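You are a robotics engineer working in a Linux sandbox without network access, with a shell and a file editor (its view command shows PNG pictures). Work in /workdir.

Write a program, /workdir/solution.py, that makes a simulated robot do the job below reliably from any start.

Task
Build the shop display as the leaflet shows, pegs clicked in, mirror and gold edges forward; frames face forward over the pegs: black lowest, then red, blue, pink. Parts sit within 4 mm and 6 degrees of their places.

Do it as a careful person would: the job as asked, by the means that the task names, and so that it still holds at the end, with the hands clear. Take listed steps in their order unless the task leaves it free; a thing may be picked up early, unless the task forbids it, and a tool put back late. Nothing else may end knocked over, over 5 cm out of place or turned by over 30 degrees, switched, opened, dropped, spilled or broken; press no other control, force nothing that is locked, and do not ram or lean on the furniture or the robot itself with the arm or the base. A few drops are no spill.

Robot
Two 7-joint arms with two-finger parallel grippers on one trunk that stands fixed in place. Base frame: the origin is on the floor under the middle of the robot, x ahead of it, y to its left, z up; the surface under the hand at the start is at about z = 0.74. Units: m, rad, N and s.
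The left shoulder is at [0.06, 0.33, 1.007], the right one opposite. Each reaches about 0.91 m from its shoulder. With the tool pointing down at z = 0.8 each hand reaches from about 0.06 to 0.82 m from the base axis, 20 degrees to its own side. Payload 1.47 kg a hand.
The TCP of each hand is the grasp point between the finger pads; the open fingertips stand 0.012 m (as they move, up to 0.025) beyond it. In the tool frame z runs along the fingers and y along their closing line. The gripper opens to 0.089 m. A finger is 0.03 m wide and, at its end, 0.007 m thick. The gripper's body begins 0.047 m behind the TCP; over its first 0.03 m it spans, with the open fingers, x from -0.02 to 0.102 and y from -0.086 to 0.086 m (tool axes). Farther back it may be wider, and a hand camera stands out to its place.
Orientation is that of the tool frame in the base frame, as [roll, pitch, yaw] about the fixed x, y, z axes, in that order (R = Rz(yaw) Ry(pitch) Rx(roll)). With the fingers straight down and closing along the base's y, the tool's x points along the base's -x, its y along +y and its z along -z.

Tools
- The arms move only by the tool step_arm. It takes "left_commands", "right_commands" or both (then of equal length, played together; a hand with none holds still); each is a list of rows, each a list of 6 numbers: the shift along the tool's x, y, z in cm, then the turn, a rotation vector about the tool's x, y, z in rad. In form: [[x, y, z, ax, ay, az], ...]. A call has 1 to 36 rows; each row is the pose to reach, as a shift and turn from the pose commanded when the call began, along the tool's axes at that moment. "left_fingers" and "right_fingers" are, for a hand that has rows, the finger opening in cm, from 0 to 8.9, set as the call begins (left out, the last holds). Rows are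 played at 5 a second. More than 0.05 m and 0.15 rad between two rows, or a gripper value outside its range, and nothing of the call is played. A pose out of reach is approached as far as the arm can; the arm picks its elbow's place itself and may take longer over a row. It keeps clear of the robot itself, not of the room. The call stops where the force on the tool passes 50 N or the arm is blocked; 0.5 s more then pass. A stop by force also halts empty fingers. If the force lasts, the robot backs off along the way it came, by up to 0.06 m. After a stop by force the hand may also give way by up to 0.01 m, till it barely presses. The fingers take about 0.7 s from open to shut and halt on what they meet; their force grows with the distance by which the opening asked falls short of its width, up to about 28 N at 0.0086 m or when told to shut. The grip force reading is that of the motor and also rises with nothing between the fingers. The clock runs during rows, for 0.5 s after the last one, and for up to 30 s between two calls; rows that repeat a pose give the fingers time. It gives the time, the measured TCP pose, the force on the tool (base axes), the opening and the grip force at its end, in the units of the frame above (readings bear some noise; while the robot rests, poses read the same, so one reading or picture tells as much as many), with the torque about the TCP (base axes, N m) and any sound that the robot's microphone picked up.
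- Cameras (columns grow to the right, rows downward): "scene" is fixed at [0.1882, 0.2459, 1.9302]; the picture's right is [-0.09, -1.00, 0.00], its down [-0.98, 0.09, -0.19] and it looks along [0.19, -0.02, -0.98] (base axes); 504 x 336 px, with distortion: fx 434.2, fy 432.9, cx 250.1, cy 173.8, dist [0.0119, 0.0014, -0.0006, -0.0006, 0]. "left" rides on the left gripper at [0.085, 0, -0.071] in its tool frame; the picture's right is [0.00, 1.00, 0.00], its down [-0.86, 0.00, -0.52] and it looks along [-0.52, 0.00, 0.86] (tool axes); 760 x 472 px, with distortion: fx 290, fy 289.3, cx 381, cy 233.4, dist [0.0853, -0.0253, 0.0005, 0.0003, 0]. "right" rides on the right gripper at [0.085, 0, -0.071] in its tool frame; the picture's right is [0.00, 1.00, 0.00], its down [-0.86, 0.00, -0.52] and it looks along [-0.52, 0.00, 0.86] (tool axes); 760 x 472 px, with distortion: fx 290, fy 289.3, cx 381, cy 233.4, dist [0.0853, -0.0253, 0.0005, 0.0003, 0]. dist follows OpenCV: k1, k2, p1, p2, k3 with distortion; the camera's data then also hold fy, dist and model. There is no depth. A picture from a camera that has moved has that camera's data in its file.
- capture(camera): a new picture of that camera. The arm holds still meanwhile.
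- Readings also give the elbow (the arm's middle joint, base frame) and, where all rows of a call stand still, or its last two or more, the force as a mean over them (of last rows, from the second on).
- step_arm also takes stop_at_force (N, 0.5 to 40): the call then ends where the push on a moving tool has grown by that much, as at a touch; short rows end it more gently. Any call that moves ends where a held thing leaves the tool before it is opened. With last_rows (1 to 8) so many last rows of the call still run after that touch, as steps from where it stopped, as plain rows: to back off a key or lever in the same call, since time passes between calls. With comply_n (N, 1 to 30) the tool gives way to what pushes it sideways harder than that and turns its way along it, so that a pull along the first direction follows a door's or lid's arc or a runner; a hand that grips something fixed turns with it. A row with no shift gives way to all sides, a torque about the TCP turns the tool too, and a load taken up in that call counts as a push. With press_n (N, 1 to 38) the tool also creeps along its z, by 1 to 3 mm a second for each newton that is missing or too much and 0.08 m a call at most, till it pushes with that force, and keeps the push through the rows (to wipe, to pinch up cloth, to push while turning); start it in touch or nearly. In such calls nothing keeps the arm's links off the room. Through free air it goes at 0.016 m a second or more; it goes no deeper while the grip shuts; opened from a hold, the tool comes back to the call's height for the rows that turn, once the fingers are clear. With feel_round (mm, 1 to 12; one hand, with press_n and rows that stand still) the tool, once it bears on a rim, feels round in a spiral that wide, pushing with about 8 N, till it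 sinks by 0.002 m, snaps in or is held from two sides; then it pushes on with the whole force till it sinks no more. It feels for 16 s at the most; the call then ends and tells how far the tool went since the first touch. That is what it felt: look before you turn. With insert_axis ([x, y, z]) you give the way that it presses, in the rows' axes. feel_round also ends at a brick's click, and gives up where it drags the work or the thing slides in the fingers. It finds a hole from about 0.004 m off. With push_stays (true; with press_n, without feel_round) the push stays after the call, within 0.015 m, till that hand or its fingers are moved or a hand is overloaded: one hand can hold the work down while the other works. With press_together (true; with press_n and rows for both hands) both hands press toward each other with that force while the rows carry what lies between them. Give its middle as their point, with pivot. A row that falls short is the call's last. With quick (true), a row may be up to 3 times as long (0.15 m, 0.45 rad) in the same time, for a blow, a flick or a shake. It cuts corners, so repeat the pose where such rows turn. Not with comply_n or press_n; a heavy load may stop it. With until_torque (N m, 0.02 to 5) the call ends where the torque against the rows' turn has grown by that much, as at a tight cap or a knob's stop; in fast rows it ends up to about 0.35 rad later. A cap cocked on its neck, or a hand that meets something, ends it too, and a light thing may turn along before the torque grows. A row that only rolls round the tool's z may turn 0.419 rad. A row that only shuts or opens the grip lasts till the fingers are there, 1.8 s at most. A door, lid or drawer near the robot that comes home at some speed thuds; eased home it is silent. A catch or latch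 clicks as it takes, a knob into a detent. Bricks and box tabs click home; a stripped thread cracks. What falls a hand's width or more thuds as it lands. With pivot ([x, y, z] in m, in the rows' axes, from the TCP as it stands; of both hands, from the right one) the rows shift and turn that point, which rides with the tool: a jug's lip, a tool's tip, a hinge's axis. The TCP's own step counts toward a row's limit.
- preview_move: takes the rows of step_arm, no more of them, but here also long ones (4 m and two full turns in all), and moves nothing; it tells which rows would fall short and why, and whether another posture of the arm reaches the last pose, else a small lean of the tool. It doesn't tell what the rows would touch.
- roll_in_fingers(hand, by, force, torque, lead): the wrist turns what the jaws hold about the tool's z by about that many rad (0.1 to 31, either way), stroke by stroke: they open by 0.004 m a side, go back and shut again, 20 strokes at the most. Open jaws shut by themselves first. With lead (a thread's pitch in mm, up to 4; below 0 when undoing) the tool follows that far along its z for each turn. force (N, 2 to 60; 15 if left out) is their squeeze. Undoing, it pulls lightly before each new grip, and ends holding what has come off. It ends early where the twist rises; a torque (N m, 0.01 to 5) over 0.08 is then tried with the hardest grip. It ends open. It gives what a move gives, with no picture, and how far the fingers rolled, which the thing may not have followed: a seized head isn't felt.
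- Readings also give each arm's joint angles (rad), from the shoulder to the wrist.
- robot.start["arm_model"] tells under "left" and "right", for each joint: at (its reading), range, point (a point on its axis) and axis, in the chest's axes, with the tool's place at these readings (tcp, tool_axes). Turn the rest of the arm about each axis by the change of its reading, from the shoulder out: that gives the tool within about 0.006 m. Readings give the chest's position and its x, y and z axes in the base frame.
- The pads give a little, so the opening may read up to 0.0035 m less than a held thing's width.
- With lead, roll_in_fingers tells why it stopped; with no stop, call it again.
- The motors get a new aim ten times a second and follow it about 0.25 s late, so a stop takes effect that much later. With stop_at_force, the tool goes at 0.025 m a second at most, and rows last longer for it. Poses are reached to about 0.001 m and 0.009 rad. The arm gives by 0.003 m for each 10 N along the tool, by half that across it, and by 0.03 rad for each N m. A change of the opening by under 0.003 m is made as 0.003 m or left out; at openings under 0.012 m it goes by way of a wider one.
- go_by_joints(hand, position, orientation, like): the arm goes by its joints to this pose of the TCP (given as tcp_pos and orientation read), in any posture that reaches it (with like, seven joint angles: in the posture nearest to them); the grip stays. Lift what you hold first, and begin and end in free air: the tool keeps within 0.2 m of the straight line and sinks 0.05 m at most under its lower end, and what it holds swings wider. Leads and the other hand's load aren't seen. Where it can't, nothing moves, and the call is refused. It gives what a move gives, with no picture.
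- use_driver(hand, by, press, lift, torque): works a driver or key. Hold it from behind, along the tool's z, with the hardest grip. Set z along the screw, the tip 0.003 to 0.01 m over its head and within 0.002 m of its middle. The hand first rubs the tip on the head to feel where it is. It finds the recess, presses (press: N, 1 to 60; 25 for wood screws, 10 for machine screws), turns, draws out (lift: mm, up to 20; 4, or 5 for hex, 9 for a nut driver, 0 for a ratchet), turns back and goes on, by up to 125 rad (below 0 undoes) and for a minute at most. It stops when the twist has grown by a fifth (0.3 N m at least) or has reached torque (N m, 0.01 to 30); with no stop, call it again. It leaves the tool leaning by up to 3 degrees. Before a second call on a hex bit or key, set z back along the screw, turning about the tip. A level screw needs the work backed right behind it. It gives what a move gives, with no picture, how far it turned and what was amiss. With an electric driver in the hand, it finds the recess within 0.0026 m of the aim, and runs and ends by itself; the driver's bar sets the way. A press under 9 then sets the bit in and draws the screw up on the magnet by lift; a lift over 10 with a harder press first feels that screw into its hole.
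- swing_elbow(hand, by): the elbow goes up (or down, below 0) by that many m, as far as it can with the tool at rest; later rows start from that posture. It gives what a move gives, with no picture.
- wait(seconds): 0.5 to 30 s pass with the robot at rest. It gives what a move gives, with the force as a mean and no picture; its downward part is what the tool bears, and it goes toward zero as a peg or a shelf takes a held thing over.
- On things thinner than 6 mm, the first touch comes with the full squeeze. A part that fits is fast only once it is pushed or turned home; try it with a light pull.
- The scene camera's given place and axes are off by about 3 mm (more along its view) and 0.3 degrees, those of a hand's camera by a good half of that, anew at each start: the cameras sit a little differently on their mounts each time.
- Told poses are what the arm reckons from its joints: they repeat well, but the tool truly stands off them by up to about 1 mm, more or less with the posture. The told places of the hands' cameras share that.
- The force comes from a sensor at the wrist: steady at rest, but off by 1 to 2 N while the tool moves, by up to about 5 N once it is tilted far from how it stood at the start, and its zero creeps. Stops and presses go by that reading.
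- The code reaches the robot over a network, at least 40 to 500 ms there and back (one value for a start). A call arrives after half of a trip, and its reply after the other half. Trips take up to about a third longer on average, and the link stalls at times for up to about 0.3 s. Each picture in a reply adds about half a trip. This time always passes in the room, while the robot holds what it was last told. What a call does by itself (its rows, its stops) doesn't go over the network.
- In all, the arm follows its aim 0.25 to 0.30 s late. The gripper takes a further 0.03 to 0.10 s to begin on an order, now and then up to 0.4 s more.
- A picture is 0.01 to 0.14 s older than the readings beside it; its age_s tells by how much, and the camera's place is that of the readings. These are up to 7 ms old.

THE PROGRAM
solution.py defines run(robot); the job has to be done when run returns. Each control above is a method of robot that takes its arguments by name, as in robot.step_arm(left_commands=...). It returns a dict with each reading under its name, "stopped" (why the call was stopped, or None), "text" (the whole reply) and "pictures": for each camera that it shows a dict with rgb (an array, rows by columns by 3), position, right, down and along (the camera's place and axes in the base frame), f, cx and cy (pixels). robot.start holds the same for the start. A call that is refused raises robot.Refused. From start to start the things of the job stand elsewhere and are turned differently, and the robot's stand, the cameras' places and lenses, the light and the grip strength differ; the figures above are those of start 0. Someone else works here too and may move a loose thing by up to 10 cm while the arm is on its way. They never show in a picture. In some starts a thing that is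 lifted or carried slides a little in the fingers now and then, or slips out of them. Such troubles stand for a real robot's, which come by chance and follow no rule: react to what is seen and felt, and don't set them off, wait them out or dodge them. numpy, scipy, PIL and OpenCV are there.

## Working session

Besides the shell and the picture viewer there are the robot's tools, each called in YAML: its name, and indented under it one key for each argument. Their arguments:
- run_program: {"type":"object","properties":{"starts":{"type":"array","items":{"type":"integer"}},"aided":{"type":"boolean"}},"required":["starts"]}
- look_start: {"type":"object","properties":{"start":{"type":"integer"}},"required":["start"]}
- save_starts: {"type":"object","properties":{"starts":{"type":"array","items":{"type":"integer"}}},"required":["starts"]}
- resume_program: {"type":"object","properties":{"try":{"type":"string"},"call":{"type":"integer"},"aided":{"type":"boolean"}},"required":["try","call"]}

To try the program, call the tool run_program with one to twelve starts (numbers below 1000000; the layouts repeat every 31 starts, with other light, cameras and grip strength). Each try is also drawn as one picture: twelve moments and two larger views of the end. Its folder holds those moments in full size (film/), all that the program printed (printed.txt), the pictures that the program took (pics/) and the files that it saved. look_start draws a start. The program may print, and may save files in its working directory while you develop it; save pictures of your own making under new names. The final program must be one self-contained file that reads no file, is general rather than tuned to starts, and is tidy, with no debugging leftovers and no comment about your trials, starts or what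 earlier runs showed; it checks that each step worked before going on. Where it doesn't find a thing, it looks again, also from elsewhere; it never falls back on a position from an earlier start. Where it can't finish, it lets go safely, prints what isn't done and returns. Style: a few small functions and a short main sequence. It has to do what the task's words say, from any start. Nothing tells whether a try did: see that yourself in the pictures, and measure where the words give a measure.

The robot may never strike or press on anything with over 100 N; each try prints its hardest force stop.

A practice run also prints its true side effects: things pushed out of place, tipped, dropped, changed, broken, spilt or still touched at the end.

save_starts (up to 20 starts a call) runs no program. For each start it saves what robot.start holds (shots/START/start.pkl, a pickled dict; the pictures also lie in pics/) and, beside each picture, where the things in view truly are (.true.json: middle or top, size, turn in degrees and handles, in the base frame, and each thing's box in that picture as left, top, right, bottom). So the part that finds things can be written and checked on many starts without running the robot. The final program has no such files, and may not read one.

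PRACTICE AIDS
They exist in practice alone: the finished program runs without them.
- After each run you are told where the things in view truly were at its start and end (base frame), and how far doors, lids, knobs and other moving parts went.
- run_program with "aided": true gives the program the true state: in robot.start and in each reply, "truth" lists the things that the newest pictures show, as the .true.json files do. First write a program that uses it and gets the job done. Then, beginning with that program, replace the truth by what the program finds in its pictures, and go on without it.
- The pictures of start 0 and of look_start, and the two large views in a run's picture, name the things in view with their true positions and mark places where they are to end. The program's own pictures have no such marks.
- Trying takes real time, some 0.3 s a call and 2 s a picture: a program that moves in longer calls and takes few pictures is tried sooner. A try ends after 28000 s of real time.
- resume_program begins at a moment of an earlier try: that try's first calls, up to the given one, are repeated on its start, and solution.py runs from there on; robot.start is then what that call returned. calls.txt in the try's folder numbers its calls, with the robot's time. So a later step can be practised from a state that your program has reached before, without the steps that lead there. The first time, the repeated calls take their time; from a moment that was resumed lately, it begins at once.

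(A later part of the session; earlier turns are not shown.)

View /tmp/s247.png

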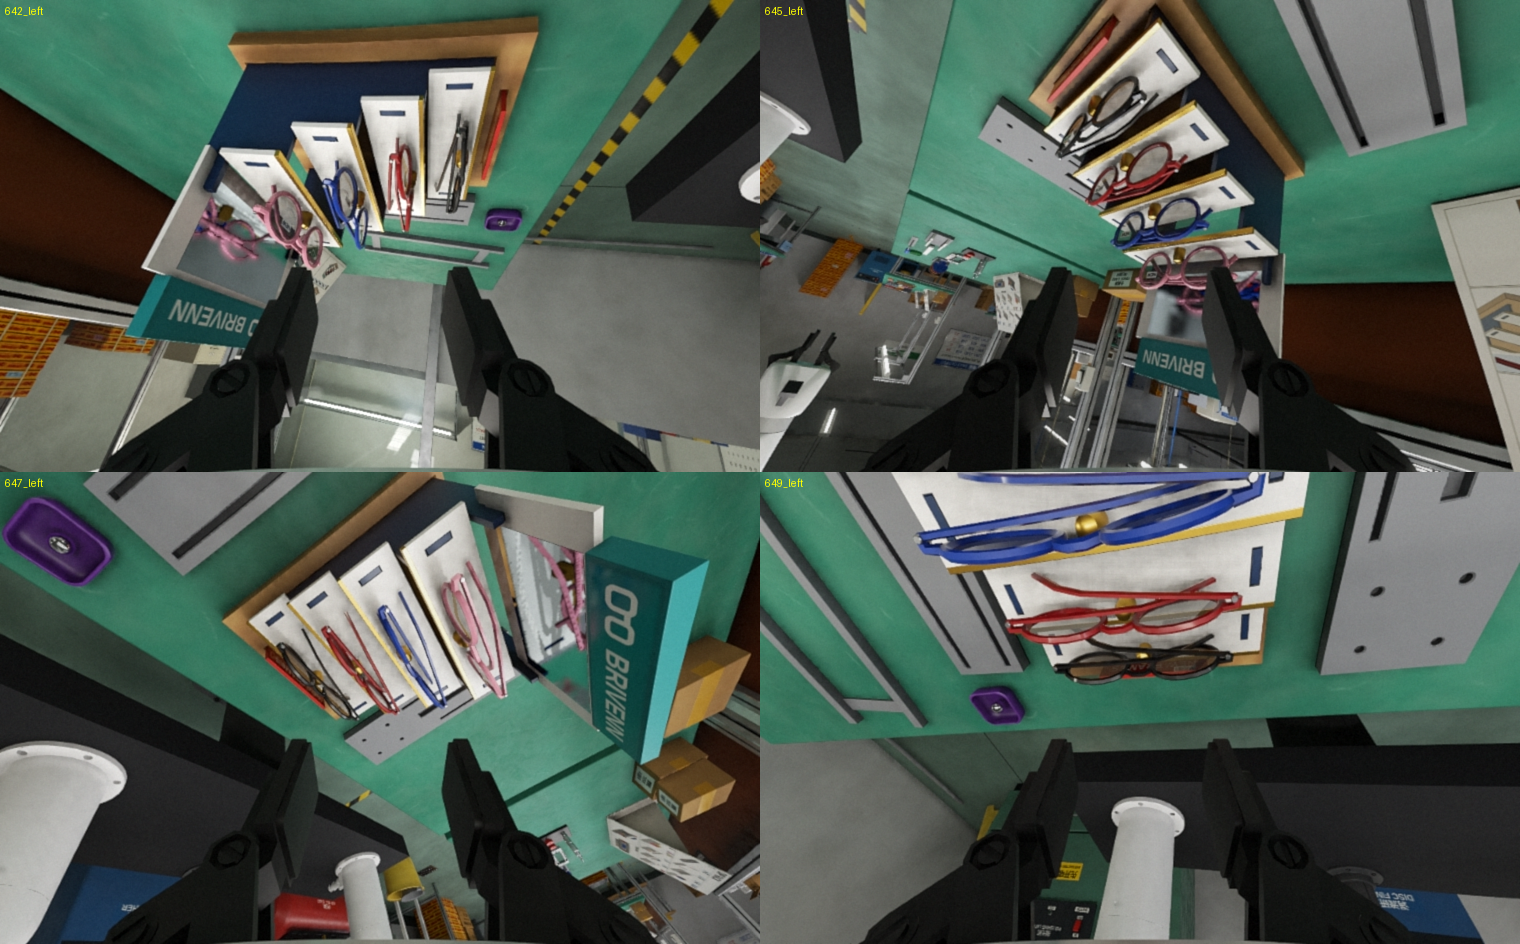

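View /tmp/s227.png

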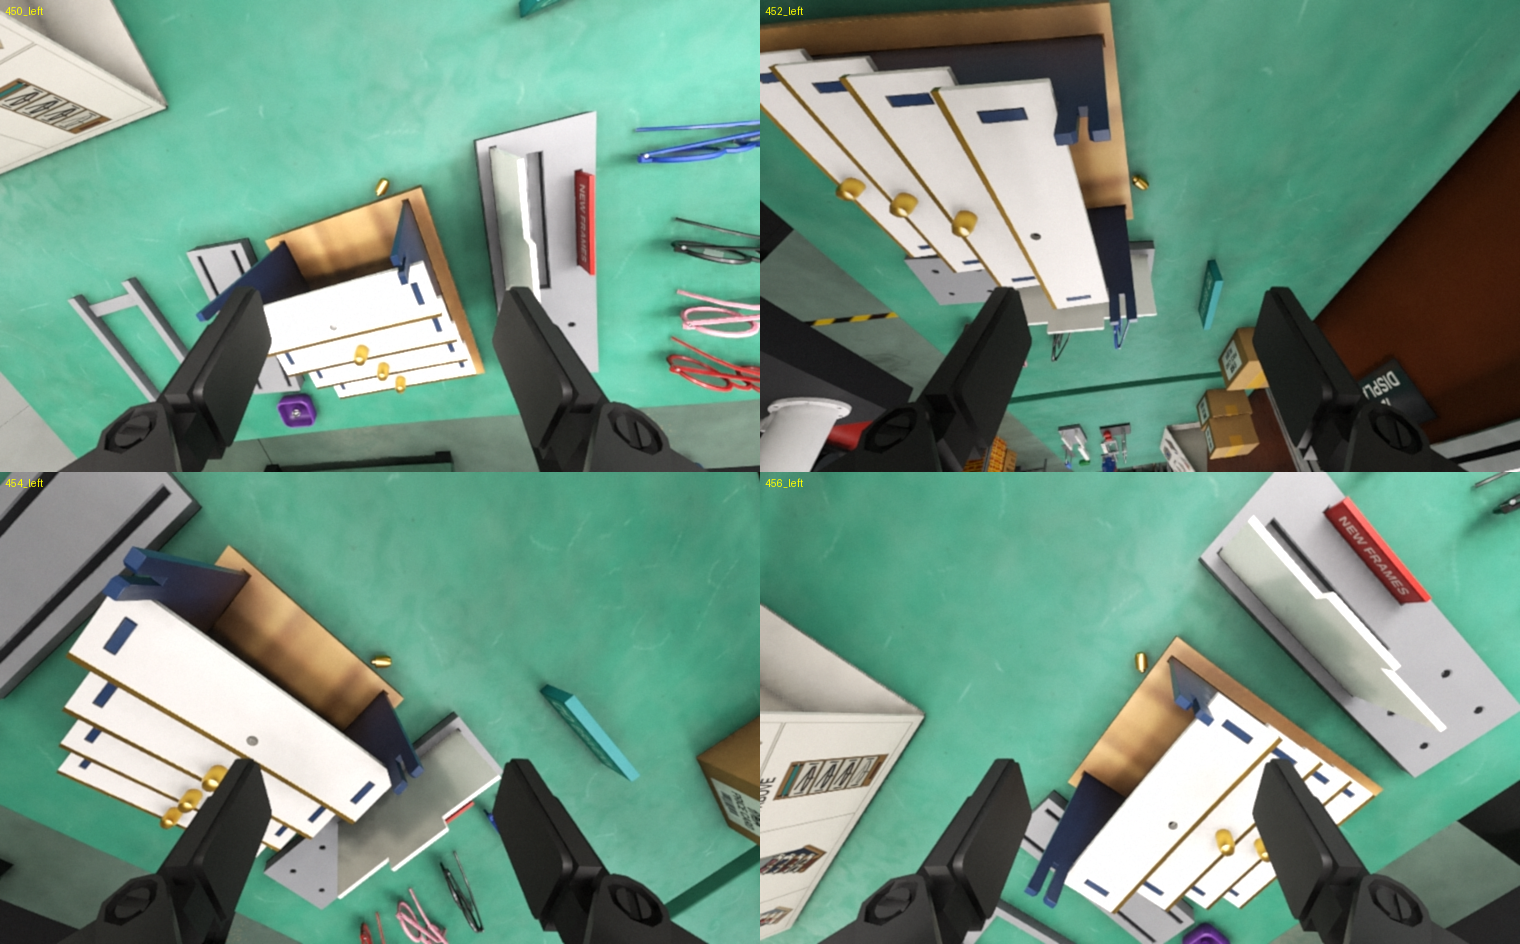

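```bash
cd /workdir && for d in runs/044_start*; do echo "== $d $(cmp -s $d/solution.py solution.py && echo same-file)"; uniq -c $d/printed.txt; done; python3 -m py_compile solution.py && echo compiles; grep -nE "open\(|truth|pickle|imwrite|\.save\(" solution.py
```

```text
== runs/044_start218 same-file
      1 the display is built
== runs/044_start219 same-file
      1 the peg is not where it was
      1 there is no room round the peg
      1 the peg is not where it was
      1 the peg slipped out of the fingers
      1 the header slipped out of the fingers
      1 the display is built
== runs/044_start221 same-file
      1 the display is built
== runs/044_start224 same-file
      1 the display is built
== runs/044_start227 same-file
      1 the peg slipped out of the fingers
     15 the hands can not get at the peg
      1 no peg could be put in its place
      1 not done: peg, mirror, header, name plate, black frame, red frame, blue frame, pink frame
== runs/044_start230 same-file
      1 the peg is not where it was
      1 the display is built
== runs/044_start233 same-file
      1 the peg is not where it was
      1 the mirror does not go into its place
      1 the right hand found no way
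      1 there is no room round the blue frame
      1 the display is built
== runs/044_start236 same-file
      1 the display is built
== runs/044_start239 same-file
      1 the fingers missed the peg
      1 the display is built
== runs/044_start242 same-file
      1 the display is built
== runs/044_start245 same-file
      1 the fingers missed the black frame
      1 there is no room round the black frame
      1 the display is built
== runs/044_start247 same-file
      1 the shelf slipped out of the fingers
      1 there is no room round the peg
      1 the peg is not where it was
      1 the name plate slipped out of the fingers
      1 the pink frame is not where it was
      1 the display is built
compiles
```

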